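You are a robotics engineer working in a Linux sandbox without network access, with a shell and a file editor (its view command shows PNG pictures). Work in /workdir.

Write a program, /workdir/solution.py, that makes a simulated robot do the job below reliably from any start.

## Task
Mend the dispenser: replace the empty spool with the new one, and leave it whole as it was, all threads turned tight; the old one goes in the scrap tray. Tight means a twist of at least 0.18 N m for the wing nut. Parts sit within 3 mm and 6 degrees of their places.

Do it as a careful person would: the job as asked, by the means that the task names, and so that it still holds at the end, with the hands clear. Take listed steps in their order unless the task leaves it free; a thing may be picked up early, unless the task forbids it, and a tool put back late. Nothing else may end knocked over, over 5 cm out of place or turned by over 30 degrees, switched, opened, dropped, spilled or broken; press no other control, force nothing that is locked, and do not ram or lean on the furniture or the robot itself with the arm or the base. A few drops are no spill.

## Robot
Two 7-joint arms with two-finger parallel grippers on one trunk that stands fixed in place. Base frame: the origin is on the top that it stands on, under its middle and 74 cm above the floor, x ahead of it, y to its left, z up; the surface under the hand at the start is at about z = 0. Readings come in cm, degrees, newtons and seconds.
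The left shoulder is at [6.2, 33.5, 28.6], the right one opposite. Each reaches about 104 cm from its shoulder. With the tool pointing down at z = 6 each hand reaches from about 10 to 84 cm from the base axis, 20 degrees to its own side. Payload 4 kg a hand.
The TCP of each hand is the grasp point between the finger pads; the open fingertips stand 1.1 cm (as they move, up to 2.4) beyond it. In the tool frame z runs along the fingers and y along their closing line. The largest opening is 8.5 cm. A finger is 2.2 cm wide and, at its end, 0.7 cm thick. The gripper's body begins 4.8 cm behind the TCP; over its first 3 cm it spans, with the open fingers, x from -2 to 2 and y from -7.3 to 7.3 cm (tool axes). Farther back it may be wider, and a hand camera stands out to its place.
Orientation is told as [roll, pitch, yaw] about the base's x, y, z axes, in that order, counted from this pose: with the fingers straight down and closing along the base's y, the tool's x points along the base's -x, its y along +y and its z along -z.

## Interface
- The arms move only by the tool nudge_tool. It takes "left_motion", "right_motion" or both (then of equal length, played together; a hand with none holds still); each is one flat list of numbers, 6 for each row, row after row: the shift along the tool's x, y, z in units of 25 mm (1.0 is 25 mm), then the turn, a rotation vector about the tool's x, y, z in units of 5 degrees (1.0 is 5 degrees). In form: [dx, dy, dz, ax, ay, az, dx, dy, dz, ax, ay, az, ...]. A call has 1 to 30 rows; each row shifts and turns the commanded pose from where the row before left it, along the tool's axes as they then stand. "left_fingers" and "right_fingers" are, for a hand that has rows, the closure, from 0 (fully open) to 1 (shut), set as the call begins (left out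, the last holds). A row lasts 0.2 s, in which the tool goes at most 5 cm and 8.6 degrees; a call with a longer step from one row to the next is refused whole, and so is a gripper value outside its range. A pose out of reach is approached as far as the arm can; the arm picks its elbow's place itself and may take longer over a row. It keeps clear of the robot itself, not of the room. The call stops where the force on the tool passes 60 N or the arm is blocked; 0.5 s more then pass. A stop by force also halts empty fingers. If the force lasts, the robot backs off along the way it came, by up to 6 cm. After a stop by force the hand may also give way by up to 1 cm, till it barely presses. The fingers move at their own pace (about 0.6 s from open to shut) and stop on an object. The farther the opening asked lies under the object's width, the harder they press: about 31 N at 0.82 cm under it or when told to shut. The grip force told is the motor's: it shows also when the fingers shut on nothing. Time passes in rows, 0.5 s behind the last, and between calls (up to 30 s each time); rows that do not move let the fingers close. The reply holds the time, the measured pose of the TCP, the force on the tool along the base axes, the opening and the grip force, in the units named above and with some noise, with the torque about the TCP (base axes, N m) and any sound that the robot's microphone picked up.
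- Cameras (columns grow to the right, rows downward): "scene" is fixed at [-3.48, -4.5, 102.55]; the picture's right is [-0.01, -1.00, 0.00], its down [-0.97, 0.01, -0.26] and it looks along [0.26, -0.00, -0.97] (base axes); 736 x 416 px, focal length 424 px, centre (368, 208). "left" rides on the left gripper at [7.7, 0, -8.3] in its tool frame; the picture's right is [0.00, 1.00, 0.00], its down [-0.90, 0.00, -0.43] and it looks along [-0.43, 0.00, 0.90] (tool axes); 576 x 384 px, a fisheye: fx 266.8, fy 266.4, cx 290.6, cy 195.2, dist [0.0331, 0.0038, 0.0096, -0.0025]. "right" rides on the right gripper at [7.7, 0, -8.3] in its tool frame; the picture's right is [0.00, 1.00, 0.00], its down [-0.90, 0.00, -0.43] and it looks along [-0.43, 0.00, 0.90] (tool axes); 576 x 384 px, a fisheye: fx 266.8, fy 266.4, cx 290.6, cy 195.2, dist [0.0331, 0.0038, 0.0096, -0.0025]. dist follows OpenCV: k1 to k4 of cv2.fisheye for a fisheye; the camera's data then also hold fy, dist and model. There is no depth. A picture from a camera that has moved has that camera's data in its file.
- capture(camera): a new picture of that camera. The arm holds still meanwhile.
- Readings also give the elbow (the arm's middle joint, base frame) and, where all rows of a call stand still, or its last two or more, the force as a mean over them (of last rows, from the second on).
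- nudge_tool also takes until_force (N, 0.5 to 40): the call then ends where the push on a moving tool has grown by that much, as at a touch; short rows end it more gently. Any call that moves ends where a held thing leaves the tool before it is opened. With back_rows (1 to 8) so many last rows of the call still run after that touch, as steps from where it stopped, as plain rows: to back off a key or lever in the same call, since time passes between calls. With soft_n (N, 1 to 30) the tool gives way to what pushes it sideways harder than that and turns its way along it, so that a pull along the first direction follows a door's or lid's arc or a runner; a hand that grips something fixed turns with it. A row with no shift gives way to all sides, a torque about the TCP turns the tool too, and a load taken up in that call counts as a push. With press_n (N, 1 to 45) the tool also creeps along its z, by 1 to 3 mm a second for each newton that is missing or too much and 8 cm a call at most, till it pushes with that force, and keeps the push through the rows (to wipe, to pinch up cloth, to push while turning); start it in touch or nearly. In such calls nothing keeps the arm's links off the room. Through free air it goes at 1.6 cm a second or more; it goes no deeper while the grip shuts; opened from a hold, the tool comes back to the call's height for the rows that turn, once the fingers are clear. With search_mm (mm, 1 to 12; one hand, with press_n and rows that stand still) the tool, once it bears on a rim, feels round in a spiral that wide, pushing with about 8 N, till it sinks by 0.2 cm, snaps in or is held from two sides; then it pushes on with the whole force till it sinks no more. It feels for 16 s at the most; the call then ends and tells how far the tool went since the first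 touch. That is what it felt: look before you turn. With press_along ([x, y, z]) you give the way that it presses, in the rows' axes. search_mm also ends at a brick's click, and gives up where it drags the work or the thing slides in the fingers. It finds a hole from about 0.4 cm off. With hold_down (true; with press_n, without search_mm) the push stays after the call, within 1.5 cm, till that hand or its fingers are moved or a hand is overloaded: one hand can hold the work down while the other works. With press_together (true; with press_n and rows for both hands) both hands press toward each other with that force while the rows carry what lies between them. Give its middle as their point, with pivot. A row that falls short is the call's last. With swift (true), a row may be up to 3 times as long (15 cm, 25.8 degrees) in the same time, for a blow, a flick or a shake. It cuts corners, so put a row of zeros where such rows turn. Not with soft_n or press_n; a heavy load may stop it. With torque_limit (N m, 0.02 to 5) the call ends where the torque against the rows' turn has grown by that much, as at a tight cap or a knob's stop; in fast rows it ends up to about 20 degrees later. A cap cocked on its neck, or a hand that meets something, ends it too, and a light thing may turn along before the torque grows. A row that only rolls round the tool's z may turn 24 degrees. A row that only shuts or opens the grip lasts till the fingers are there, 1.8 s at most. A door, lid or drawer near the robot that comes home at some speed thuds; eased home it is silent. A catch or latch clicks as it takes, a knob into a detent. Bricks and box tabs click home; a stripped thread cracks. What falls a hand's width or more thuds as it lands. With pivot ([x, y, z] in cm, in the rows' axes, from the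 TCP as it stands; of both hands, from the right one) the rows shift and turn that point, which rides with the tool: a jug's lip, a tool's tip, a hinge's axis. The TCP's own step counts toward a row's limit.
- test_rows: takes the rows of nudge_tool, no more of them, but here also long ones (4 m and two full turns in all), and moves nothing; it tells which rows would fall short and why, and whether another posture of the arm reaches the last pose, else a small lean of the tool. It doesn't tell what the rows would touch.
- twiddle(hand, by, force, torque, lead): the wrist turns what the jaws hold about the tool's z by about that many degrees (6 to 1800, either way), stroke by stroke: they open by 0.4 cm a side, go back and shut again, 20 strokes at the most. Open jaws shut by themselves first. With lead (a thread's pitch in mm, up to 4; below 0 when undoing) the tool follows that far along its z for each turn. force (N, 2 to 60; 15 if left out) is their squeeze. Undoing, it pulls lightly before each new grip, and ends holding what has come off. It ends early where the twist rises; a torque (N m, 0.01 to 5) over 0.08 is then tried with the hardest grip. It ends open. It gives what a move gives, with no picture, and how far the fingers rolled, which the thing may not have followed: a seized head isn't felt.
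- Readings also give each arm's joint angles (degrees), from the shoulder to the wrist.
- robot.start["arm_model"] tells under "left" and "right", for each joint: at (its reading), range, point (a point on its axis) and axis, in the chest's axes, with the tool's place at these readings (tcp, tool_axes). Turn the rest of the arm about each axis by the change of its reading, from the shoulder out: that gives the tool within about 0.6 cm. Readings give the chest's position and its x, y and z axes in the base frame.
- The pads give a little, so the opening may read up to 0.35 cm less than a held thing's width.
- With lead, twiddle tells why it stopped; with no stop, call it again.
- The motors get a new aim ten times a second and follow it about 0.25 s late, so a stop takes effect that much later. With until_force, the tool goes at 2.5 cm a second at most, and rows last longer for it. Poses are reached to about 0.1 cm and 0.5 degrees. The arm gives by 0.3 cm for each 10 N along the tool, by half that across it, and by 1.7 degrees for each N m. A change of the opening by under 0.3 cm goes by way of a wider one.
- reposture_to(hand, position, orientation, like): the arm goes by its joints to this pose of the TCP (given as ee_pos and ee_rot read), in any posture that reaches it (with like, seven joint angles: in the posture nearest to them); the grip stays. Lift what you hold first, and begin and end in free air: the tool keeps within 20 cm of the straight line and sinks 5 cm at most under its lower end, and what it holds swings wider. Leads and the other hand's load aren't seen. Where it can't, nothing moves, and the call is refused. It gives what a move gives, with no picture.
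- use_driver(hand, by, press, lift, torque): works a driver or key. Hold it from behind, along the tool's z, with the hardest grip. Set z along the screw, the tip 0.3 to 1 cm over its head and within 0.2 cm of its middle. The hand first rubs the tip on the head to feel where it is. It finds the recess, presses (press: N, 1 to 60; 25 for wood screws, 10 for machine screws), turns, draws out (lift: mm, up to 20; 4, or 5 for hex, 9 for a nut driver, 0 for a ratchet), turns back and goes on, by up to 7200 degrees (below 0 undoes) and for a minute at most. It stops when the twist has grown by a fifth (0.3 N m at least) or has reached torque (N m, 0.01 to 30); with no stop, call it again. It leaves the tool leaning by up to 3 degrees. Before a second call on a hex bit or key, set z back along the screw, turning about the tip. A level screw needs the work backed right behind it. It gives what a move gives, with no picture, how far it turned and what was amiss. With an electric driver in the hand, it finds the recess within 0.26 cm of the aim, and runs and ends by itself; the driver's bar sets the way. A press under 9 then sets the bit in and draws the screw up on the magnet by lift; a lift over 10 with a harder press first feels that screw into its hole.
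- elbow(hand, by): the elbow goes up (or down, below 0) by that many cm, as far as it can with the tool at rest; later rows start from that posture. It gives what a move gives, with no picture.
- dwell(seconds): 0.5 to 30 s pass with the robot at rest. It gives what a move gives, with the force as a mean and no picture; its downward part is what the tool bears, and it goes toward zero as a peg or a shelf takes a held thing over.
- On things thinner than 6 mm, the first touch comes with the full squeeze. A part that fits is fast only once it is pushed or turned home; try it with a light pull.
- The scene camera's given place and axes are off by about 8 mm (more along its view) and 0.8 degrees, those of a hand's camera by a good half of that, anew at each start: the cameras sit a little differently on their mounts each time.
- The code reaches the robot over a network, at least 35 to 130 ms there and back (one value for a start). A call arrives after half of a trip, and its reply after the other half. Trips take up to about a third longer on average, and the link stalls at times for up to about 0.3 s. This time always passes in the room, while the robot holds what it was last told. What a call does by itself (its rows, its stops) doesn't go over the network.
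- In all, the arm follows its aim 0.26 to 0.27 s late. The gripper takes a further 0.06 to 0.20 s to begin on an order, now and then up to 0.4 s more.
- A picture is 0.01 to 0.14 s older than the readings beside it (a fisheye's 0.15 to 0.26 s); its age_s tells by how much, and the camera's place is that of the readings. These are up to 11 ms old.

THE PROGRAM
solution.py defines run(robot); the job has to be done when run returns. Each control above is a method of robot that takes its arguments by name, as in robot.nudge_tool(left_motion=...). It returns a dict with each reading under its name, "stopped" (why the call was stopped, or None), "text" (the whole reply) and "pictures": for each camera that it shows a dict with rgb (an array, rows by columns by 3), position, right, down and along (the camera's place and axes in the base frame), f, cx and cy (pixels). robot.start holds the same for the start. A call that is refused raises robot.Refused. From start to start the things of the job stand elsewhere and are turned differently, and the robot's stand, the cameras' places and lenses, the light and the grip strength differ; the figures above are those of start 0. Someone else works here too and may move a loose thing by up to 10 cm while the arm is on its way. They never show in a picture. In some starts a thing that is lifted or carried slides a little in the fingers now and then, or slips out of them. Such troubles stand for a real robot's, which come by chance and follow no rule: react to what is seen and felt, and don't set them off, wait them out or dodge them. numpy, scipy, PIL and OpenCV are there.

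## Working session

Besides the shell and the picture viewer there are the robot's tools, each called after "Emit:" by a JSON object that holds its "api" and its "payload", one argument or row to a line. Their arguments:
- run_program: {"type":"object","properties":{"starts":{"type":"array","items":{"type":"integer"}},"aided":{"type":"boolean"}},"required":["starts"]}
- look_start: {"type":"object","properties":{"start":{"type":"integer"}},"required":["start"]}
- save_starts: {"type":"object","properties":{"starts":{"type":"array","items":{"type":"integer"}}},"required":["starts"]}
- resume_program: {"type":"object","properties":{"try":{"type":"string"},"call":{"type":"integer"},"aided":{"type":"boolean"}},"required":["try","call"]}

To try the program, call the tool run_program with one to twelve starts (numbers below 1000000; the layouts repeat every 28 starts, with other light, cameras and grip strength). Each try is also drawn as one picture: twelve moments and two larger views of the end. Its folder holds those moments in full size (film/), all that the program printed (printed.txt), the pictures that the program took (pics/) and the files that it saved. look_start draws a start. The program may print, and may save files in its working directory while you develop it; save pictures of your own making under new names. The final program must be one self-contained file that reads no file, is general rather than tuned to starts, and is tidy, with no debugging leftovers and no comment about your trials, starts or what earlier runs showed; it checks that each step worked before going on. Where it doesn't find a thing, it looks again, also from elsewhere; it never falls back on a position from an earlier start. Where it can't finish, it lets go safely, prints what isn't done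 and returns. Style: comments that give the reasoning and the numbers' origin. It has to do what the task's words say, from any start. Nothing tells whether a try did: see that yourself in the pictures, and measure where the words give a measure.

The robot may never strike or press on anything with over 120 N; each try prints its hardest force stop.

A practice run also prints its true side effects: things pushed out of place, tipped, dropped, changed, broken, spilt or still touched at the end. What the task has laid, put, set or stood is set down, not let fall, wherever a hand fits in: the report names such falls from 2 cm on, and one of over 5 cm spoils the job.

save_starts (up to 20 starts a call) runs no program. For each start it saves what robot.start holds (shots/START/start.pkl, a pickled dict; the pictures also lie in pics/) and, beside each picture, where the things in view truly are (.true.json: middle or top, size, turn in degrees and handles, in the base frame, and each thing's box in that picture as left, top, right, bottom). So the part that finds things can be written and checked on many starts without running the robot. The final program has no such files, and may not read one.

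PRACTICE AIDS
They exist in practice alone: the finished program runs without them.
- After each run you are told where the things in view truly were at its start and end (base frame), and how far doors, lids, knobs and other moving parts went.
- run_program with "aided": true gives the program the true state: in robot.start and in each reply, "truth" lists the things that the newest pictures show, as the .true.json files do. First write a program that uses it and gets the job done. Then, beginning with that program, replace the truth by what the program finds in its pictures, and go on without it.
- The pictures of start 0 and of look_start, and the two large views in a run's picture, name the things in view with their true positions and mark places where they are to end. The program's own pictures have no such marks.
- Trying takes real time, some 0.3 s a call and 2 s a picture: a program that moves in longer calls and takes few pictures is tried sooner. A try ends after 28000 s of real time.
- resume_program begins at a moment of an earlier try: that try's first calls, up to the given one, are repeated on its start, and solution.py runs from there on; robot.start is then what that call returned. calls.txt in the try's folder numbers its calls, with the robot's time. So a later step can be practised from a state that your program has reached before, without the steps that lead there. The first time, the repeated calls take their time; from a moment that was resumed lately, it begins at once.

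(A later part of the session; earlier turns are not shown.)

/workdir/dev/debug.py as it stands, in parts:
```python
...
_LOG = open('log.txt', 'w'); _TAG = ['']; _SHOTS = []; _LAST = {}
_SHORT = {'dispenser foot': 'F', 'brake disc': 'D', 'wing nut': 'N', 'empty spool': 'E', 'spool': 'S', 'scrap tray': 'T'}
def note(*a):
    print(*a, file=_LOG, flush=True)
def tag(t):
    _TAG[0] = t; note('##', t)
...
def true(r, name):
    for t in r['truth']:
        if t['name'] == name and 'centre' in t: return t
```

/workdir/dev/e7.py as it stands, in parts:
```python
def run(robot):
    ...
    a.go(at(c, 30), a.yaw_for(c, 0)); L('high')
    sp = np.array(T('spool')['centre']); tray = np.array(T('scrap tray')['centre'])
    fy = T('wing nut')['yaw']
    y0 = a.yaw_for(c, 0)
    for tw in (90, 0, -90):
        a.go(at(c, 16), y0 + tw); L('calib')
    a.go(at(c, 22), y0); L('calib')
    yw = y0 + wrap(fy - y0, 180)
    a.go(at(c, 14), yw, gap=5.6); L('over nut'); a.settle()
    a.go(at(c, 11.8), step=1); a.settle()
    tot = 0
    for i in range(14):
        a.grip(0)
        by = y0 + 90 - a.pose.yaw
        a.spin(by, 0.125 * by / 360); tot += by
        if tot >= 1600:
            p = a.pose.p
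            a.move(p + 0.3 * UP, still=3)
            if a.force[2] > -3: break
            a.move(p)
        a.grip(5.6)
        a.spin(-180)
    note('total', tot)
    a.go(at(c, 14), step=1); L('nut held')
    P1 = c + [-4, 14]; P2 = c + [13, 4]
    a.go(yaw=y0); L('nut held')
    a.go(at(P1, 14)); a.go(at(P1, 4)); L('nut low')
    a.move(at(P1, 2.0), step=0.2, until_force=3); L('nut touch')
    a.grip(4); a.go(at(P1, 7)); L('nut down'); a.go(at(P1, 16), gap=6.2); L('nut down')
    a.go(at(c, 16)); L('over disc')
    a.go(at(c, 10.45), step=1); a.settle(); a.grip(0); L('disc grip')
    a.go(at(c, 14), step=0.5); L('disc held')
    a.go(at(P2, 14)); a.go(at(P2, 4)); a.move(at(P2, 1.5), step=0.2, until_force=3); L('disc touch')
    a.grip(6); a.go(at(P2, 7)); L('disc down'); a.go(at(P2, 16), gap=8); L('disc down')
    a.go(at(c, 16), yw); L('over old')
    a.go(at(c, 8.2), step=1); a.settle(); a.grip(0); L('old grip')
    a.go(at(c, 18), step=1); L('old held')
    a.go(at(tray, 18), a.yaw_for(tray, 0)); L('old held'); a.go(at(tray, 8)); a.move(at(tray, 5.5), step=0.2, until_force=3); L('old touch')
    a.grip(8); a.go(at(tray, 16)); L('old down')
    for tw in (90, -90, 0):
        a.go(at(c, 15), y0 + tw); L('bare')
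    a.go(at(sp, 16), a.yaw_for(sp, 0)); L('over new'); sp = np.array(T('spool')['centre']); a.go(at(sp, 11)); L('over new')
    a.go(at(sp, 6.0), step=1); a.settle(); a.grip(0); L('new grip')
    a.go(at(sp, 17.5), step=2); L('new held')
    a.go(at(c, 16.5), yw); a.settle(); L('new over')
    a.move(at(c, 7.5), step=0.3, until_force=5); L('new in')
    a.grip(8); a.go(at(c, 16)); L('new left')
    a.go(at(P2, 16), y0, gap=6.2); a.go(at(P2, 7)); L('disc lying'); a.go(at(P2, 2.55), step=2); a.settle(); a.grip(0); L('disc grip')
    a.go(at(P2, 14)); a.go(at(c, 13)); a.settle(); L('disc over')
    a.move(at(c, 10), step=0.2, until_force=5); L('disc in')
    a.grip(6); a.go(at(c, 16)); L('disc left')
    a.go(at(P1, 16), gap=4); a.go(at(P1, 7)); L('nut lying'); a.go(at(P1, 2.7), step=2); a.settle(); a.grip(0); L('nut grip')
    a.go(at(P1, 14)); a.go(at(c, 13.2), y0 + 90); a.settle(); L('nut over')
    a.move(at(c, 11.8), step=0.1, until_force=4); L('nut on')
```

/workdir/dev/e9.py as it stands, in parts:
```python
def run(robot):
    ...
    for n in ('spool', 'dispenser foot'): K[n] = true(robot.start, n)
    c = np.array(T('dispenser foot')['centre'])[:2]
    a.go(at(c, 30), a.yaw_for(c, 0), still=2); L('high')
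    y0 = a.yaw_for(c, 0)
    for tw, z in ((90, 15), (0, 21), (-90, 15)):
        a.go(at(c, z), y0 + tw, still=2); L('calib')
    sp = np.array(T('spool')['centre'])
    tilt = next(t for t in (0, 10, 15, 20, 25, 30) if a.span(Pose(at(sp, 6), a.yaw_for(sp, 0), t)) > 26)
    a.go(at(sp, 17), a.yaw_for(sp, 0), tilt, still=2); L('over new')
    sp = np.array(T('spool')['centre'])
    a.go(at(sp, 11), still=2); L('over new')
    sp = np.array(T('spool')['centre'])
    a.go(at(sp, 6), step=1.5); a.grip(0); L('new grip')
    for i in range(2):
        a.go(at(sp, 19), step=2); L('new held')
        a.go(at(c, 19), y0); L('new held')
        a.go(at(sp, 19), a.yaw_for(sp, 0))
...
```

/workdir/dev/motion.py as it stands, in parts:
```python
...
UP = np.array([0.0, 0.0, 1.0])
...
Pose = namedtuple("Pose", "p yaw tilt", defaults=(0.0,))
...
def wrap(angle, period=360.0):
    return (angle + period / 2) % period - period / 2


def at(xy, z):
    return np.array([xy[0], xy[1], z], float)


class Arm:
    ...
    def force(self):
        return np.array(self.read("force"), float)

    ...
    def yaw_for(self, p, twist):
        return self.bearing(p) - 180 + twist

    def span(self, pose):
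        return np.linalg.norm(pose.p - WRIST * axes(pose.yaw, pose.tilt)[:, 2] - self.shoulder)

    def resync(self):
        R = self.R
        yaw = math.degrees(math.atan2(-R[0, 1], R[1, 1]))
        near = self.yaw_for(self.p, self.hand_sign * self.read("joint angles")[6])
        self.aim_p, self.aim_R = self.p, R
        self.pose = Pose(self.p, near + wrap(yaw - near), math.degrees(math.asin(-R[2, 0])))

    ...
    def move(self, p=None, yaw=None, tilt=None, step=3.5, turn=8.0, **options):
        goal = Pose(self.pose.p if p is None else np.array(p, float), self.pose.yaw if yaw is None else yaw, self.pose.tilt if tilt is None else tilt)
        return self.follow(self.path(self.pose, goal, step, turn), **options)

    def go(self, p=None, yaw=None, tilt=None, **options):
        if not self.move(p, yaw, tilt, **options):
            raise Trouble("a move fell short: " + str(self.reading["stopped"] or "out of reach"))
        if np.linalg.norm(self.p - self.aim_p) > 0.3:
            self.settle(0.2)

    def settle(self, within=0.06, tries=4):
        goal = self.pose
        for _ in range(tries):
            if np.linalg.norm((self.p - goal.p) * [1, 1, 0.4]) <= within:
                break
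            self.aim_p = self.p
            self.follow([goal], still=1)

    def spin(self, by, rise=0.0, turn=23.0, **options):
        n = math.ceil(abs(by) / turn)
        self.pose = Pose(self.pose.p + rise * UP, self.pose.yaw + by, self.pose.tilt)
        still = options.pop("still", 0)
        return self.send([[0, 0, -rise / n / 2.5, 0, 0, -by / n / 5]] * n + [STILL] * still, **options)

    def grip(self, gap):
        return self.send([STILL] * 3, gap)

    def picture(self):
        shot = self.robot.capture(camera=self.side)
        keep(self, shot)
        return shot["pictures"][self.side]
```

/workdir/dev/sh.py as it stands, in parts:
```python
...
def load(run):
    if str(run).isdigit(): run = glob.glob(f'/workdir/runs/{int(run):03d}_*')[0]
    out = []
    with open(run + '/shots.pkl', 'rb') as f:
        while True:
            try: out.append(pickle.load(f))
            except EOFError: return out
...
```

View /tmp/m.png

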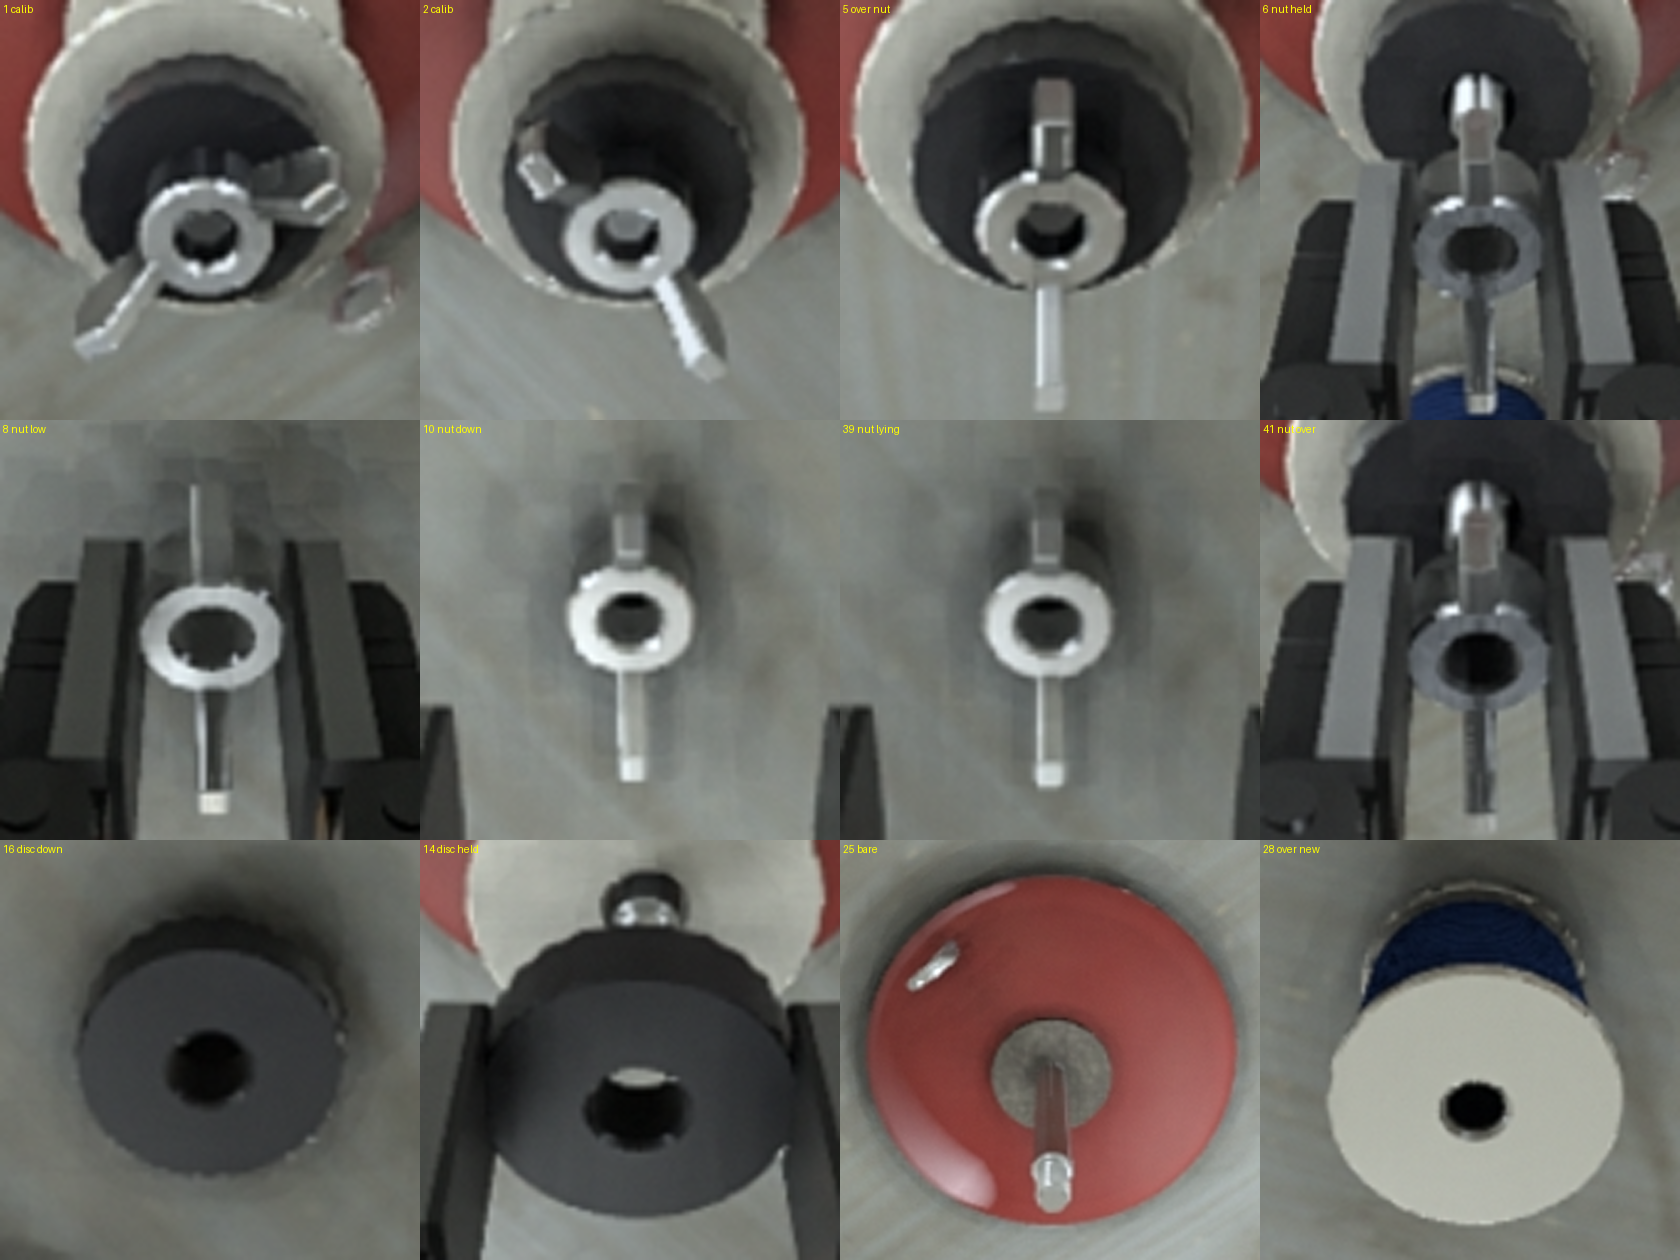

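```bash
cd /workdir && python3 - <<'E'
import json,glob,numpy as np,pickle
for s in range(28):
    T={}
    for f in glob.glob(f'shots/{s}/pics/*.true.json'):
        j=json.load(open(f)); j=j if isinstance(j,list) else j.get('things',j)
        for t in j:
            if 'centre' in t: T[t['name']]=t
    F=np.array(T['dispenser foot']['centre'][:2]); S=np.array(T['spool']['centre'][:2]) if 'spool' in T else None
    L=T.get('leaflet'); 
    a=np.radians(L['yaw']+90); n=np.array([np.cos(a),np.sin(a)]); c=np.array(L['centre'][:2])
    d=lambda p:((c-p)@n-9.65, (p-c)@np.array([-n[1],n[0]]))
    sh=np.array([6.2,-33.5])
    tr=T.get('scrap tray')
    print(s,'F',F,'r%.0f'%np.linalg.norm(F-sh),'leaf %.0f %.0f'%d(F),'| S',S,'r%.0f'%np.linalg.norm(S-sh),'leaf %.0f %.0f'%d(S),'FS %.0f'%np.linalg.norm(F-S),'| T',tr and tr['centre'][:2], tr and 'r%.0f leaf %.0f %.0f'%(np.linalg.norm(np.array(tr['centre'][:2])-sh),*d(np.array(tr['centre'][:2]))))
E
tail -5 runs/013_start10/log.txt | cut -c1-300; grep -n "left the tool" runs/013_start10/log.txt | cut -c1-400; ls runs/013_start10
```

```text
0 F [26.6 -6.3] r34 leaf 13 9 | S [ 12.  -19.1] r16 leaf 30 -0 FS 19 | T [28.5, 17.0] r55 leaf 7 32
1 F [ 27.3 -52.7] r29 leaf 12 -8 | S [  7.9 -66.4] r33 leaf 32 -21 FS 24 | T None None
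2 F [27.1  3.1] r42 leaf 22 -9 | S [ 41.8 -21.9] r37 leaf 4 -32 FS 29 | T [33.5, 22.0] r62 leaf 18 11
3 F [ 22.9 -13.2] r26 leaf 24 -8 | S [ 40.  -13.8] r39 leaf 6 -8 FS 17 | T [33.5, 12.0] r53 leaf 13 17
4 F [24.8  2.8] r41 leaf 26 5 | S [ 29.7 -13.2] r31 leaf 22 -11 FS 17 | T [33.5, 22.0] r62 leaf 16 24
5 F [ 23.3 -58.6] r30 leaf 14 -9 | S [ 18.3 -75.7] r44 leaf 20 -26 FS 18 | T None None
6 F [ 21.9 -52.1] r24 leaf 23 3 | S [ 26.3 -80.2] r51 leaf 16 -25 FS 28 | T None None
7 F [ 24.1 -10.2] r29 leaf 24 4 | S [ 38.6 -21.6] r35 leaf 9 -7 FS 18 | T [33.5, 12.0] r53 leaf 16 26
8 F [ 29.3 -52. ] r30 leaf 12 7 | S [ 13.3 -63.6] r31 leaf 28 -5 FS 20 | T None None
9 F [20.8 -6. ] r31 leaf 26 18 | S [ 39.  -11.5] r39 leaf 8 11 FS 19 | T [33.5, 12.0] r53 leaf 12 35
10 F [ 34.6 -44.4] r30 leaf 12 8 | S [ 24.1 -60.6] r32 leaf 22 -8 FS 19 | T [28.5, -28.0] r23 leaf 18 25
11 F [ 19.3 -11.4] r26 leaf 27 10 | S [ 36.3 -16.3] r35 leaf 11 4 FS 18 | T [33.5, 12.0] r53 leaf 12 32
12 F [ 34.4 -14. ] r34 leaf 12 3 | S [ 20.9 -19.5] r20 leaf 26 -2 FS 15 | T [33.5, 12.0] r53 leaf 11 28
29 r n4  p 24.09 -60.60 6.00 e -0.01 0.00 -0.00 r 0.0 -0.2 123.2 F -0.4 -0.3 -0.6 T -0.02 -0.03 -0.01 gap 8.56 0N q3,4,7 -6 127 -6 
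30 r n3 g0.0  p 24.09 -60.63 6.09 e -0.01 -0.03 0.09 r 0.0 -0.2 123.2 F -0.2 0.3 -0.3 T 0.02 -0.01 0.02 gap 5.57 42N q3,4,7 -6 127 -6 
## new grip
   pic 6 new grip 
33 r n7  p 24.19 -60.53 19.04 e 0.09 0.07 0.04 r 0.1 -0.1 123.1 F 0.0 -0.7 0.4 T -0.02 0.03 0.02 gap 0.0 34N q3,4,7 -7 117 -2 S(17.8 -59.5 2.7 y78 t90) stopped in row 7 (right hand): the held thing left the tool; the commanded pose is now the measured one
27:33 r n7  p 24.19 -60.53 19.04 e 0.09 0.07 0.04 r 0.1 -0.1 123.1 F 0.0 -0.7 0.4 T -0.02 0.03 0.02 gap 0.0 34N q3,4,7 -7 117 -2 S(17.8 -59.5 2.7 y78 t90) stopped in row 7 (right hand): the held thing left the tool; the commanded pose is now the measured one
calls.txt
film
film.png
log.txt
pics
printed.txt
shots.pkl
solution.pyTraceback (most recent call last):
  File "<stdin>", line 10, in <module>
TypeError: 'NoneType' object is not subscriptable
```

```bash
cd /workdir && cat > dev/layouts.py <<'E'
import json,glob,numpy as np,pickle
def truths(s):
    T={}
    for k in (s%28, s%28+28):
        for f in glob.glob(f'/workdir/shots/{k}/pics/*.true.json'):
            j=json.load(open(f)); j=j if isinstance(j,list) else j.get('things',j)
            for t in j:
                if 'centre' in t: T[t['name']]=t
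    return T
if __name__=='__main__':
  for s in range(12,28):
    T=truths(s)
    L=T.get('leaflet'); sh=np.array([6.2,-33.5])
    def d(n):
        if n not in T: return '-'
        p=np.array(T[n]['centre'][:2]); o=f'{p} r{np.linalg.norm(p-sh):.0f}'
        if L:
            a=np.radians(L['yaw']+90); n=np.array([np.cos(a),np.sin(a)]); c=np.array(L['centre'][:2])
            o+=' leaf %.0f %.0f'%((c-p)@n-9.65, (p-c)@np.array([-n[1],n[0]]))
        return o
    print(s,'F',d('dispenser foot'),'| S',d('spool'),'| T',d('scrap tray'))
E
python3 dev/layouts.py
cat > dev/e11.py <<'E'
def run(robot):
    a = Arm(robot, 'right', robot.start); l = Arm(robot, 'left', robot.start)
    for h, xy in ((l, (30, 40)), (a, None)):
        h.go(at(h.p, 38))
        p = at(xy, 38) if xy else h.pose.p
        h.go(p, h.yaw_for(p, 0), turn=8.5)
    K = {}
    def T(name):
        for t in a.reading.get('truth') or []:
            if 'centre' in t: K[t['name']] = t
        return K[name]
    def C(name): return np.array(T(name)['centre'])
    def L(t):
        tag(t); a.picture()
    for t in robot.start['truth']:
        if 'centre' in t: K[t['name']] = t
    def lean(p): return next((t for t in (0, 10, 15, 20, 25, 30, 35, 40) if a.span(Pose(p, a.yaw_for(p, 0), t)) > 26), 40)
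    def spot():
        best = None
        for r in (14, 17, 20, 24):
            for az in range(0, 360, 10):
                p = c + r * np.array([np.cos(np.radians(az)), np.sin(np.radians(az))])
                if not 27 < np.linalg.norm(p - a.shoulder[:2]) < 60 or p[0] < 5 or np.linalg.norm(p) < 18: continue
                if p[1] < (-36 if c[1] > -30 else -80): continue
                cl = []
                for t in K.values():
                    q = Rotation.from_euler('z', -t['yaw'], degrees=True).apply(at(p, 0) - at(t['centre'], 0))[:2]
                    cl.append(np.linalg.norm(np.maximum(np.abs(q) - np.array(t['size'][:2]) / 2, 0)))
                s = min(min(cl), 10) - 0.1 * r
                if best is None or s > best[0]: best = s, p
        return best[1]
    def looks(name, t):
        p = C(name); 
        if np.linalg.norm(p[:2] - a.shoulder[:2]) < 22 or p[2] < -1: note('too near', p); return
        a.go(at(p + [2, 3, 0], 26), a.yaw_for(p, 0), 0, still=2, gap=8.5); L(t + ' high')
        for tw, z in ((0, 15), (70, 15)):
            a.go(at(p, z), a.yaw_for(p, tw), lean(at(p, z)), still=2); L(t + ' close')
        a.go(at(p, 20))
    def drop(name, z):
        P = spot(); a.go(at(c, 18)); a.go(at(P, 18), a.yaw_for(P, 0)); a.go(at(P, z), still=2); L(name + ' held')
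        a.grip(8.5); a.go(at(P, 20), still=2); L(name + ' dropped'); looks(name, name + ' dropped')
    c = C('dispenser foot')[:2]
    y0 = a.yaw_for(c, 0)
    a.go(at(c + [1.5, -1], 32), y0, still=2); L('high')
    for tw, z in ((90, 15), (0, 21), (-90, 15)):
        a.go(at(c, z), y0 + tw, still=2); L('calib')
    c = C('dispenser foot')[:2]
    fy = T('wing nut')['yaw']
    yw = y0 - 90 + (fy - y0 + 90) % 180
    a.go(at(c, 14), yw, gap=5.6, still=2); L('over nut')
    a.go(at(c, 11.8), step=1); a.settle()
    tot = 0
    for i in range(14):
        a.grip(0)
        by = y0 + 90 - a.pose.yaw
        if by > 1: a.spin(by, 0.125 * by / 360); tot += by
        if tot >= 1900:
            p = a.pose.p
            a.move(p + 0.3 * UP, still=3)
            if a.force[2] > -3: break
            a.move(p)
        a.grip(5.6)
        a.spin(-180)
    note('total', tot)
    a.go(at(c, 14), step=1, still=2); L('nut held')
    P = spot(); a.go(at(P, 14), a.yaw_for(P, 0)); a.go(at(P, 4), still=2); L('nut low')
    a.move(at(P, 2.0), step=0.2, until_force=3)
    a.grip(4); a.resync(); a.go(at(P, 7), still=2); L('nut down'); looks('wing nut', 'nut down')
    p = C('wing nut'); yy = a.yaw_for(p, 0); yy += wrap(T('wing nut')['yaw'] - yy, 180)
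    a.go(at(p, 8), yy, 0, gap=4); a.go(at(p, 2.7), step=1.5); a.grip(0); a.go(at(p, 14)); a.go(at(c, 14), y0, still=2); L('nut over')
    drop('wing nut', 12)
    a.go(at(c, 20), y0, 0); a.go(at(c, 15), gap=6, still=2); L('over disc')
    a.go(at(c, 10.45), step=1.5); a.grip(0); a.go(at(c, 14), step=1, still=2); L('disc over')
    drop('brake disc', 12)
    a.go(at(c, 20), y0, lean(at(c, 8.2))); a.go(at(c, 15), gap=7, still=2); L('over old')
    a.go(at(c, 8.2), step=1.5); a.grip(0); a.go(at(c, 18), step=1.5, still=2); L('old over')
    drop('empty spool', 15)
    a.go(at(c, 22), y0, 0, still=2); L('bare')
    sp = C('spool'); a.go(at(sp, 20), a.yaw_for(sp, 0), lean(at(sp, 6)), gap=8); sp = C('spool'); a.go(at(sp, 11), still=2); L('over new')
    sp = C('spool'); a.go(at(sp, 6), step=1.5); a.grip(0); a.go(at(sp, 18)); a.go(at(c, 17), y0, still=2); L('new over')
    drop('spool', 15)
    a.go(at(c, 34), y0, 0, still=2); L('end')
E
cat dev/motion.py dev/debug.py dev/e11.py > solution.py
```

```text
12 F [ 34.4 -14. ] r34 leaf 12 3 | S [ 20.9 -19.5] r20 leaf 26 -2 | T [33.5 12. ] r53 leaf 11 28
13 F [ 22.1 -56. ] r28 | S [ 24.6 -75.9] r46 | T -
14 F [ 20.8 -53.7] r25 | S [ 25.7 -69.4] r41 | T -
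15 F [ 22.8 -47.5] r22 leaf 17 -4 | S [ 13.4 -63.2] r31 leaf 24 -21 | T [ 23.5 -28. ] r18 leaf 18 15
16 F [ 23.7 -48.8] r23 leaf 21 10 | S [ 37.8 -66.4] r46 leaf 9 -10 | T [ 33.5 -28. ] r28 leaf 8 29
17 F [23.6 -5.1] r33 leaf 27 -8 | S [ 26.3 -20.6] r24 leaf 24 -24 | T [33.5 12. ] r53 leaf 18 9
18 F [ 24.7 -46.6] r23 leaf 20 5 | S [ 25.1 -65.1] r37 leaf 18 -13 | T -
19 F [23.7 -5.2] r33 leaf 21 13 | S [ 34.8 -20. ] r32 leaf 9 -0 | T [33.5 12. ] r53 leaf 13 31
20 F [ 30.2 -47.8] r28 leaf 14 0 | S [ 19.1 -63.6] r33 leaf 23 -17 | T [ 28.5 -28. ] r23 leaf 19 20
21 F [ 26.  -43.7] r22 leaf 20 -14 | S [ 24.9 -63. ] r35 leaf 20 -33 | T [ 28.5 -23. ] r25 leaf 19 7
22 F [ 37.6 -16.3] r36 leaf 12 -4 | S [ 21.6 -16.7] r23 leaf 28 -5 | T [33.5 12. ] r53 leaf 18 24
23 F [26.2 -3.1] r36 leaf 25 -8 | S [ 32.4 -18.4] r30 leaf 19 -23 | T [33.5 22. ] r62 leaf 19 18
24 F [ 17.2 -55.8] r25 | S [ 31.9 -75.1] r49 | T -
25 F [ 39.  -12.2] r39 leaf 12 -4 | S [23.2 -2.5] r35 leaf 28 6 | T [33.5 12. ] r53 leaf 17 20
26 F [ 28.9 -56.7] r32 | S [ 11.5 -74. ] r41 | T -
27 F [ 31.7 -48.3] r29 leaf 14 0 | S [ 34.2 -66.3] r43 leaf 11 -18 | T [ 28.5 -23. ] r25 leaf 19 25
```

Emit:
{"api": "run_program", "payload": {
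  "starts": [28,29,30,31,32,33,34,36,37,38,39,40],
  "aided": true
}}

```text
start 28: the program ran to its end; ended at 261 s after 166 calls; force stops 0; side effects: none; picture: runs/015_start28/film.png
truly, at the start (base frame, cm): dispenser foot middle [26.6, -6.3, 4.9], turned -65.0 degrees; spool middle [12.0, -19.1, 2.9], turned -33.0 degrees; brake disc middle [26.6, -6.3, 8.5], turned -65.0 degrees; wing nut middle [26.6, -6.3, 10.2], turned -65.0 degrees; empty spool middle [26.6, -6.3, 5.0], turned -65.0 degrees; scrap tray top [28.5, 17.0, 0.4], turned -90.0 degrees; leaflet middle [51.1, -11.2, 13.3], turned -79.0 degrees; scrap tray middle [28.5, 17.0, 1.3], turned -90.0 degrees; strap buckle middle [28.0, 34.5, 0.7], turned -30.0 degrees
truly, at the end (base frame, cm): dispenser foot middle [26.6, -6.4, 4.9], turned -64.0 degrees; spool middle [36.3, -15.6, 2.9], turned -76.0 degrees; brake disc middle [32.3, -22.2, 0.6], turned -86.0 degrees; wing nut middle [17.6, 4.5, 1.1], turned 73.0 degrees; empty spool middle [15.2, 15.7, 2.9], turned -27.0 degrees; scrap tray top [28.5, 17.0, 0.4], turned -90.0 degrees; leaflet middle [51.1, -11.2, 13.3], turned -79.0 degrees; two-hole stopper middle [34.5, 41.5, 0.7], turned -55.0 degrees; strap buckle middle [28.0, 34.5, 0.7], turned -30.0 degrees; ball stopper middle [21.5, 41.0, 1.1], turned -90.0 degrees; scrap tray middle [28.5, 17.0, 1.3], turned -90.0 degrees; case lid middle [41.5, 58.0, 2.5], turned -88.0 degrees; sample case middle [25.5, 58.0, 1.1], turned -90.0 degrees

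start 29: the program crashed; ended at 156 s after 83 calls; force stops 0; side effects: none; picture: runs/015_start29/film.png
truly, at the start (base frame, cm): dispenser foot middle [27.3, -52.7, 4.9], turned -127.0 degrees; spool middle [7.9, -66.4, 2.9], turned 134.0 degrees; brake disc middle [27.3, -52.7, 8.5], turned -127.0 degrees; wing nut middle [27.3, -52.7, 10.2], turned -127.0 degrees; empty spool middle [27.3, -52.7, 5.0], turned -127.0 degrees; scrap tray top [23.5, -28.0, 0.4], turned -90.0 degrees; leaflet middle [48.7, -44.8, 13.3], turned -89.0 degrees; two-hole stopper middle [29.5, -3.5, 0.7], turned -55.0 degrees; strap buckle middle [23.0, -10.5, 0.7], turned -30.0 degrees; case lid middle [36.5, 13.0, 2.5], turned -88.0 degrees; scrap tray middle [23.5, -28.0, 1.3], turned -90.0 degrees; ball stopper middle [16.5, -4.0, 1.1], turned -90.0 degrees; stock carton middle [55.5, 15.0, 5.0], turned -93.0 degrees; sample case middle [20.5, 13.0, 1.1], turned -90.0 degrees
truly, at the end (base frame, cm): dispenser foot middle [27.2, -52.7, 4.9], turned -127.0 degrees; spool middle [7.9, -66.4, 2.9], turned 134.0 degrees; brake disc middle [27.2, -52.7, 8.5], turned -127.0 degrees; wing nut middle [31.4, -76.6, 1.1], turned -61.0 degrees; empty spool middle [27.3, -52.7, 5.0], turned -127.0 degrees; scrap tray top [23.5, -28.0, 0.4], turned -90.0 degrees; leaflet middle [48.7, -44.8, 13.3], turned -89.0 degrees; stock carton middle [54.5, 42.0, 6.0], turned -88.0 degrees; wheel stopper middle [16.5, 29.5, 0.7], turned 60.0 degrees
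Traceback (most recent call last):
  File "solution.py", line 250, in run
    drop('wing nut', 12)
    ~~~~^^^^^^^^^^^^^^^^
  File "solution.py", line 219, in drop
    P = spot(); a.go(at(c, 18)); a.go(at(P, 18), a.yaw_for(P, 0)); a.go(at(P, z), still=2); L(name + ' held')
                                                                   ~~~~^^^^^^^^^^^^^^^^^^^
  File "solution.py", line 127, in go
    raise Trouble("a move fell short: " + str(self.reading["stopped"] or "out of reach"))
<run_path>.Trouble: a move fell short: stopped in row 3 (right hand): the held thing left the tool; the commanded pose is now the measured one

start 30: the program ran to its end; ended at 273 s after 177 calls; force stops 0; side effects: none; picture: runs/015_start30/film.png
truly, at the start (base frame, cm): dispenser foot middle [27.1, 3.1, 4.9], turned -141.0 degrees; spool middle [41.8, -21.9, 2.9], turned -97.0 degrees; brake disc middle [27.1, 3.1, 8.5], turned -141.0 degrees; wing nut middle [27.1, 3.1, 10.2], turned -141.0 degrees; empty spool middle [27.1, 3.1, 5.0], turned -141.0 degrees; scrap tray top [33.5, 22.0, 0.4], turned -90.0 degrees; leaflet middle [59.4, 7.5, 13.3], turned -98.0 degrees; scrap tray middle [33.5, 22.0, 1.3], turned -90.0 degrees; strap buckle middle [33.0, 39.5, 0.7], turned -30.0 degrees; two-hole stopper middle [39.5, 46.5, 0.7], turned -55.0 degrees; ball stopper middle [26.5, 46.0, 1.1], turned -90.0 degrees
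truly, at the end (base frame, cm): dispenser foot middle [27.1, 3.1, 4.9], turned -140.0 degrees; spool middle [17.6, -6.9, 2.9], turned -43.0 degrees; brake disc middle [14.9, 16.4, 0.6], turned -123.0 degrees; wing nut middle [38.2, -9.7, 1.1], turned 36.0 degrees; empty spool middle [27.2, -13.3, 2.9], turned -160.0 degrees; scrap tray top [33.5, 22.0, 0.4], turned -90.0 degrees; strap buckle middle [33.0, 39.5, 0.7], turned -30.0 degrees; ball stopper middle [26.5, 46.0, 1.1], turned -90.0 degrees; scrap tray middle [33.5, 22.0, 1.3], turned -90.0 degrees; two-hole stopper middle [39.5, 46.5, 0.7], turned -55.0 degrees; leaflet middle [59.4, 7.5, 13.3], turned -98.0 degrees; sample case middle [30.5, 63.0, 1.1], turned -90.0 degrees

start 31: the program ran to its end; ended at 267 s after 167 calls; force stops 0; side effects: none; picture: runs/015_start31/film.png
truly, at the start (base frame, cm): dispenser foot middle [22.9, -13.2, 4.9], turned -53.0 degrees; spool middle [40.0, -13.8, 2.9], turned -118.0 degrees; brake disc middle [22.9, -13.2, 8.5], turned -53.0 degrees; wing nut middle [22.9, -13.2, 10.2], turned -53.0 degrees; empty spool middle [22.9, -13.2, 5.0], turned -53.0 degrees; scrap tray top [33.5, 12.0, 0.4], turned -90.0 degrees; leaflet middle [56.2, -5.8, 13.3], turned -91.0 degrees; scrap tray middle [33.5, 12.0, 1.3], turned -90.0 degrees; strap buckle middle [33.0, 29.5, 0.7], turned -30.0 degrees
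truly, at the end (base frame, cm): dispenser foot middle [22.8, -13.3, 4.9], turned -51.0 degrees; spool middle [18.1, -0.2, 2.9], turned -67.0 degrees; brake disc middle [33.6, -26.2, 0.6], turned -97.0 degrees; wing nut middle [33.6, -4.1, 1.1], turned 46.0 degrees; empty spool middle [18.9, 10.3, 2.9], turned -35.0 degrees; scrap tray top [33.5, 12.0, 0.4], turned -90.0 degrees; ball stopper middle [26.5, 36.0, 1.1], turned -90.0 degrees; two-hole stopper middle [39.5, 36.5, 0.7], turned -55.0 degrees; strap buckle middle [33.0, 29.5, 0.7], turned -30.0 degrees; sample case middle [30.5, 53.0, 1.1], turned -90.0 degrees; case lid middle [46.5, 53.0, 2.5], turned -88.0 degrees; leaflet middle [56.2, -5.8, 13.3], turned -91.0 degrees; scrap tray middle [33.5, 12.0, 1.3], turned -90.0 degrees

start 32: the program crashed; ended at 228 s after 136 calls; force stops 0; side effects: none; picture: runs/015_start32/film.png
truly, at the start (base frame, cm): dispenser foot middle [24.8, 2.8, 4.9], turned -123.0 degrees; spool middle [29.7, -13.2, 2.9], turned 98.0 degrees; brake disc middle [24.8, 2.8, 8.5], turned -123.0 degrees; wing nut middle [24.8, 2.8, 10.2], turned -123.0 degrees; empty spool middle [24.8, 2.8, 5.0], turned -123.0 degrees; scrap tray top [33.5, 22.0, 0.4], turned -90.0 degrees; leaflet middle [60.9, 0.2, 13.3], turned -86.0 degrees; scrap tray middle [33.5, 22.0, 1.3], turned -90.0 degrees; strap buckle middle [33.0, 39.5, 0.7], turned -30.0 degrees; two-hole stopper middle [39.5, 46.5, 0.7], turned -55.0 degrees; ball stopper middle [26.5, 46.0, 1.1], turned -90.0 degrees; case lid middle [46.5, 63.0, 2.5], turned -88.0 degrees; sample case middle [30.5, 63.0, 1.1], turned -90.0 degrees
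truly, at the end (base frame, cm): dispenser foot middle [24.9, 2.6, 4.9], turned -121.0 degrees; spool middle [29.7, -13.2, 2.9], turned 98.0 degrees; brake disc middle [11.7, 13.7, 0.6], turned -88.0 degrees; wing nut middle [40.5, -3.1, 1.1], turned 40.0 degrees; empty spool middle [12.6, 27.8, 2.9], turned -95.0 degrees; scrap tray top [33.5, 22.0, 0.4], turned -90.0 degrees; scrap tray middle [33.5, 22.0, 1.3], turned -90.0 degrees; strap buckle middle [33.0, 39.5, 0.7], turned -30.0 degrees; ball stopper middle [26.5, 46.0, 1.1], turned -90.0 degrees; two-hole stopper middle [39.5, 46.5, 0.7], turned -55.0 degrees; sample case middle [30.5, 63.0, 1.1], turned -90.0 degrees
Traceback (most recent call last):
  File "solution.py", line 256, in run
    drop('empty spool', 15)
    ~~~~^^^^^^^^^^^^^^^^^^^
  File "solution.py", line 220, in drop
    a.grip(8.5); a.go(at(P, 20), still=2); L(name + ' dropped'); looks(name, name + ' dropped')
                                                                 ~~~~~^^^^^^^^^^^^^^^^^^^^^^^^^
  File "solution.py", line 214, in looks
    a.go(at(p + [2, 3, 0], 26), a.yaw_for(p, 0), 0, still=2, gap=8.5); L(t + ' high')
    ~~~~^^^^^^^^^^^^^^^^^^^^^^^^^^^^^^^^^^^^^^^^^^^^^^^^^^^^^^^^^^^^^
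  File "solution.py", line 127, in go
    raise Trouble("a move fell short: " + str(self.reading["stopped"] or "out of reach"))
<run_path>.Trouble: a move fell short: out of reach

start 33: the program crashed; ended at 228 s after 146 calls; force stops 0; side effects: none; picture: runs/015_start33/film.png
truly, at the start (base frame, cm): dispenser foot middle [23.3, -58.6, 4.9], turned -139.0 degrees; spool middle [18.3, -75.7, 2.9], turned 116.0 degrees; brake disc middle [23.3, -58.6, 8.5], turned -139.0 degrees; wing nut middle [23.3, -58.6, 10.2], turned -139.0 degrees; empty spool middle [23.3, -58.6, 5.0], turned -139.0 degrees; scrap tray top [23.5, -33.0, 0.4], turned -90.0 degrees; stock carton middle [55.5, 10.0, 5.0], turned -93.0 degrees; case lid middle [36.5, 8.0, 2.5], turned -88.0 degrees; two-hole stopper middle [29.5, -8.5, 0.7], turned -55.0 degrees; leaflet middle [46.6, -48.6, 13.3], turned -87.0 degrees
truly, at the end (base frame, cm): dispenser foot middle [23.2, -58.6, 4.9], turned -138.0 degrees; spool middle [11.5, -76.2, 2.7], turned 104.0 degrees; brake disc middle [6.4, -68.4, 0.6], turned -164.0 degrees; wing nut middle [35.4, -79.5, 1.1], turned -58.0 degrees; empty spool middle [30.2, -70.8, 2.9], turned -134.0 degrees; scrap tray top [23.5, -33.0, 0.4], turned -90.0 degrees; leaflet middle [46.6, -48.6, 13.3], turned -87.0 degrees; stock carton middle [54.5, 37.0, 6.0], turned -88.0 degrees; wheel stopper middle [16.5, 24.5, 0.7], turned 60.0 degrees
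Traceback (most recent call last):
  File "solution.py", line 259, in run
    sp = C('spool'); a.go(at(sp, 6), step=1.5); a.grip(0); a.go(at(sp, 18)); a.go(at(c, 17), y0, still=2); L('new over')
                                                           ~~~~^^^^^^^^^^^^
  File "solution.py", line 127, in go
    raise Trouble("a move fell short: " + str(self.reading["stopped"] or "out of reach"))
<run_path>.Trouble: a move fell short: stopped in row 4 (right hand): the held thing left the tool; the commanded pose is now the measured one

start 34: the program crashed; ended at 148 s after 71 calls; force stops 0; side effects: none; picture: runs/015_start34/film.png
truly, at the start (base frame, cm): dispenser foot middle [21.9, -52.1, 4.9], turned -61.0 degrees; spool middle [26.3, -80.2, 2.9], turned 171.0 degrees; brake disc middle [21.9, -52.1, 8.5], turned -61.0 degrees; wing nut middle [21.9, -52.1, 10.2], turned -61.0 degrees; empty spool middle [21.9, -52.1, 5.0], turned -61.0 degrees; scrap tray top [28.5, -33.0, 0.4], turned -90.0 degrees; leaflet middle [53.8, -57.7, 13.3], turned -95.0 degrees; case lid middle [41.5, 8.0, 2.5], turned -88.0 degrees; two-hole stopper middle [34.5, -8.5, 0.7], turned -55.0 degrees; stock carton middle [60.5, 10.0, 5.0], turned -93.0 degrees; scrap tray middle [28.5, -33.0, 1.3], turned -90.0 degrees; strap buckle middle [28.0, -15.5, 0.7], turned -30.0 degrees; ball stopper middle [21.5, -9.0, 1.1], turned -90.0 degrees; sample case middle [25.5, 8.0, 1.1], turned -90.0 degrees
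truly, at the end (base frame, cm): dispenser foot middle [21.8, -52.1, 4.9], turned -60.0 degrees; spool middle [26.3, -80.2, 2.9], turned 171.0 degrees; brake disc middle [21.8, -52.1, 8.5], turned -60.0 degrees; wing nut middle [21.8, -52.1, 10.9], turned -140.0 degrees; empty spool middle [21.8, -52.1, 5.0], turned -60.0 degrees; scrap tray top [28.5, -33.0, 0.4], turned -90.0 degrees; scrap tray middle [28.5, -33.0, 1.3], turned -90.0 degrees; leaflet middle [53.8, -57.7, 13.3], turned -95.0 degrees; strap buckle middle [28.0, -15.5, 0.7], turned -30.0 degrees; wheel stopper middle [21.5, 24.5, 0.7], turned 60.0 degrees; stock carton middle [59.5, 37.0, 6.0], turned -88.0 degrees
Traceback (most recent call last):
  File "solution.py", line 245, in run
    P = spot(); a.go(at(P, 14), a.yaw_for(P, 0)); a.go(at(P, 4), still=2); L('nut low')
                ~~~~^^^^^^^^^^^^^^^^^^^^^^^^^^^^
  File "solution.py", line 127, in go
    raise Trouble("a move fell short: " + str(self.reading["stopped"] or "out of reach"))
<run_path>.Trouble: a move fell short: stopped in row 1 (right hand): the held thing left the tool; the commanded pose is now the measured one

start 36: the program ran to its end; ended at 253 s after 168 calls; force stops 0; side effects: none; picture: runs/015_start36/film.png
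truly, at the start (base frame, cm): dispenser foot middle [29.3, -52.0, 4.9], turned -75.0 degrees; spool middle [13.3, -63.6, 2.9], turned -112.0 degrees; brake disc middle [29.3, -52.0, 8.5], turned -75.0 degrees; wing nut middle [29.3, -52.0, 10.2], turned -75.0 degrees; empty spool middle [29.3, -52.0, 5.0], turned -75.0 degrees; scrap tray top [23.5, -33.0, 0.4], turned -90.0 degrees; leaflet middle [51.2, -59.3, 13.3], turned -91.0 degrees; stock carton middle [55.5, 10.0, 5.0], turned -93.0 degrees; case lid middle [36.5, 8.0, 2.5], turned -88.0 degrees; two-hole stopper middle [29.5, -8.5, 0.7], turned -55.0 degrees; sample case middle [20.5, 8.0, 1.1], turned -90.0 degrees; strap buckle middle [23.0, -15.5, 0.7], turned -30.0 degrees
truly, at the end (base frame, cm): dispenser foot middle [29.3, -52.0, 4.9], turned -74.0 degrees; spool middle [20.9, -66.7, 2.9], turned -107.0 degrees; brake disc middle [32.3, -68.8, 0.6], turned -93.0 degrees; wing nut middle [21.1, -74.6, 1.1], turned 110.0 degrees; empty spool middle [37.4, -29.6, 2.9], turned -32.0 degrees; scrap tray top [23.5, -33.0, 0.4], turned -90.0 degrees; leaflet middle [51.2, -59.3, 13.3], turned -91.0 degrees; scrap tray middle [23.5, -33.0, 1.3], turned -90.0 degrees; stock carton middle [54.5, 37.0, 6.0], turned -88.0 degrees; wheel stopper middle [16.5, 24.5, 0.7], turned 60.0 degrees

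start 37: the program ran to its end; ended at 276 s after 186 calls; force stops 0; side effects: none; picture: runs/015_start37/film.png
truly, at the start (base frame, cm): dispenser foot middle [20.8, -6.0, 4.9], turned -155.0 degrees; spool middle [39.0, -11.5, 2.9], turned 1.0 degrees; brake disc middle [20.8, -6.0, 8.5], turned -155.0 degrees; wing nut middle [20.8, -6.0, 10.2], turned -155.0 degrees; empty spool middle [20.8, -6.0, 5.0], turned -155.0 degrees; scrap tray top [33.5, 12.0, 0.4], turned -90.0 degrees; leaflet middle [58.2, -20.6, 13.3], turned -84.0 degrees; scrap tray middle [33.5, 12.0, 1.3], turned -90.0 degrees; strap buckle middle [33.0, 29.5, 0.7], turned -30.0 degrees; two-hole stopper middle [39.5, 36.5, 0.7], turned -55.0 degrees; ball stopper middle [26.5, 36.0, 1.1], turned -90.0 degrees
truly, at the end (base frame, cm): dispenser foot middle [20.7, -6.0, 4.9], turned -145.0 degrees; spool middle [37.6, -5.8, 2.9], turned -1.0 degrees; brake disc middle [14.9, 9.9, 0.6], turned -127.0 degrees; wing nut middle [32.6, -26.9, 1.1], turned 13.0 degrees; empty spool middle [29.7, -16.7, 2.9], turned 180.0 degrees; scrap tray top [33.5, 12.0, 0.4], turned -90.0 degrees; ball stopper middle [26.5, 36.0, 1.1], turned -90.0 degrees; two-hole stopper middle [39.5, 36.5, 0.7], turned -55.0 degrees; strap buckle middle [33.0, 29.5, 0.7], turned -30.0 degrees; sample case middle [30.5, 53.0, 1.1], turned -90.0 degrees; scrap tray middle [33.5, 12.0, 1.3], turned -90.0 degrees; case lid middle [46.5, 53.0, 2.5], turned -88.0 degrees

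start 38: the program crashed; ended at 157 s after 85 calls; force stops 0; side effects: none; picture: runs/015_start38/film.png
truly, at the start (base frame, cm): dispenser foot middle [34.6, -44.4, 4.9], turned -78.0 degrees; spool middle [24.1, -60.6, 2.9], turned 101.0 degrees; brake disc middle [34.6, -44.4, 8.5], turned -78.0 degrees; wing nut middle [34.6, -44.4, 10.2], turned -78.0 degrees; empty spool middle [34.6, -44.4, 5.0], turned -78.0 degrees; scrap tray top [28.5, -28.0, 0.4], turned -90.0 degrees; leaflet middle [56.0, -52.6, 13.3], turned -90.0 degrees; scrap tray middle [28.5, -28.0, 1.3], turned -90.0 degrees; two-hole stopper middle [34.5, -3.5, 0.7], turned -55.0 degrees; case lid middle [41.5, 13.0, 2.5], turned -88.0 degrees; stock carton middle [60.5, 15.0, 5.0], turned -93.0 degrees; strap buckle middle [28.0, -10.5, 0.7], turned -30.0 degrees; ball stopper middle [21.5, -4.0, 1.1], turned -90.0 degrees
truly, at the end (base frame, cm): dispenser foot middle [34.6, -44.4, 4.9], turned -76.0 degrees; spool middle [24.1, -60.6, 2.9], turned 101.0 degrees; brake disc middle [34.6, -44.4, 8.5], turned -75.0 degrees; wing nut middle [37.6, -54.5, 1.1], turned -35.0 degrees; empty spool middle [34.6, -44.4, 5.0], turned -76.0 degrees; scrap tray top [28.5, -28.0, 0.4], turned -90.0 degrees; scrap tray middle [28.5, -28.0, 1.3], turned -90.0 degrees; leaflet middle [56.0, -52.6, 13.3], turned -90.0 degrees; strap buckle middle [28.0, -10.5, 0.7], turned -30.0 degrees; wheel stopper middle [21.5, 29.5, 0.7], turned 60.0 degrees; two-hole stopper middle [34.5, -3.5, 0.7], turned -55.0 degrees; stock carton middle [59.5, 42.0, 6.0], turned -88.0 degrees; ball stopper middle [21.5, -4.0, 1.1], turned -90.0 degrees
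Traceback (most recent call last):
  File "solution.py", line 249, in run
    a.go(at(p, 8), yy, 0, gap=4); a.go(at(p, 2.7), step=1.5); a.grip(0); a.go(at(p, 14)); a.go(at(c, 14), y0, still=2); L('nut over')
                                                                                          ~~~~^^^^^^^^^^^^^^^^^^^^^^^^
  File "solution.py", line 127, in go
    raise Trouble("a move fell short: " + str(self.reading["stopped"] or "out of reach"))
<run_path>.Trouble: a move fell short: stopped in row 8 (right hand): the held thing left the tool; the commanded pose is now the measured one

start 39: the program ran to its end; ended at 269 s after 171 calls; force stops 0; side effects: none; picture: runs/015_start39/film.png
truly, at the start (base frame, cm): dispenser foot middle [19.3, -11.4, 4.9], turned -136.0 degrees; spool middle [36.3, -16.3, 2.9], turned 76.0 degrees; brake disc middle [19.3, -11.4, 8.5], turned -136.0 degrees; wing nut middle [19.3, -11.4, 10.2], turned -136.0 degrees; empty spool middle [19.3, -11.4, 5.0], turned -136.0 degrees; scrap tray top [33.5, 12.0, 0.4], turned -90.0 degrees; leaflet middle [56.7, -19.2, 13.3], turned -87.0 degrees; scrap tray middle [33.5, 12.0, 1.3], turned -90.0 degrees; strap buckle middle [33.0, 29.5, 0.7], turned -30.0 degrees
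truly, at the end (base frame, cm): dispenser foot middle [19.3, -11.4, 4.9], turned -135.0 degrees; spool middle [36.6, -21.5, 2.9], turned 58.0 degrees; brake disc middle [15.1, 12.1, 0.6], turned -111.0 degrees; wing nut middle [34.7, -29.7, 1.1], turned 9.0 degrees; empty spool middle [34.3, -2.9, 2.9], turned -144.0 degrees; scrap tray top [33.5, 12.0, 0.4], turned -90.0 degrees; ball stopper middle [26.5, 36.0, 1.1], turned -90.0 degrees; two-hole stopper middle [39.5, 36.5, 0.7], turned -55.0 degrees; strap buckle middle [33.0, 29.5, 0.7], turned -30.0 degrees; sample case middle [30.5, 53.0, 1.1], turned -90.0 degrees; case lid middle [46.5, 53.0, 2.5], turned -88.0 degrees; scrap tray middle [33.5, 12.0, 1.3], turned -90.0 degrees

start 40: the program ran to its end; ended at 261 s after 166 calls; force stops 0; side effects: none; picture: runs/015_start40/film.png
truly, at the start (base frame, cm): dispenser foot middle [34.4, -14.0, 4.9], turned -86.0 degrees; spool middle [20.9, -19.5, 2.9], turned -90.0 degrees; brake disc middle [34.4, -14.0, 8.5], turned -86.0 degrees; wing nut middle [34.4, -14.0, 10.2], turned -86.0 degrees; empty spool middle [34.4, -14.0, 5.0], turned -86.0 degrees; scrap tray top [33.5, 12.0, 0.4], turned -90.0 degrees; leaflet middle [56.3, -14.6, 13.3], turned -85.0 degrees; scrap tray middle [33.5, 12.0, 1.3], turned -90.0 degrees
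truly, at the end (base frame, cm): dispenser foot middle [34.4, -14.0, 4.9], turned -86.0 degrees; spool middle [21.3, -9.3, 2.9], turned -78.0 degrees; brake disc middle [34.6, -31.0, 0.6], turned -111.0 degrees; wing nut middle [19.1, -1.3, 1.1], turned 71.0 degrees; empty spool middle [27.3, -1.9, 2.9], turned -61.0 degrees; scrap tray top [33.5, 12.0, 0.4], turned -90.0 degrees; leaflet middle [56.3, -14.6, 13.3], turned -85.0 degrees; ball stopper middle [26.5, 36.0, 1.1], turned -90.0 degrees; two-hole stopper middle [39.5, 36.5, 0.7], turned -55.0 degrees; strap buckle middle [33.0, 29.5, 0.7], turned -30.0 degrees; sample case middle [30.5, 53.0, 1.1], turned -90.0 degrees; case lid middle [46.5, 53.0, 2.5], turned -88.0 degrees; scrap tray middle [33.5, 12.0, 1.3], turned -90.0 degrees
```

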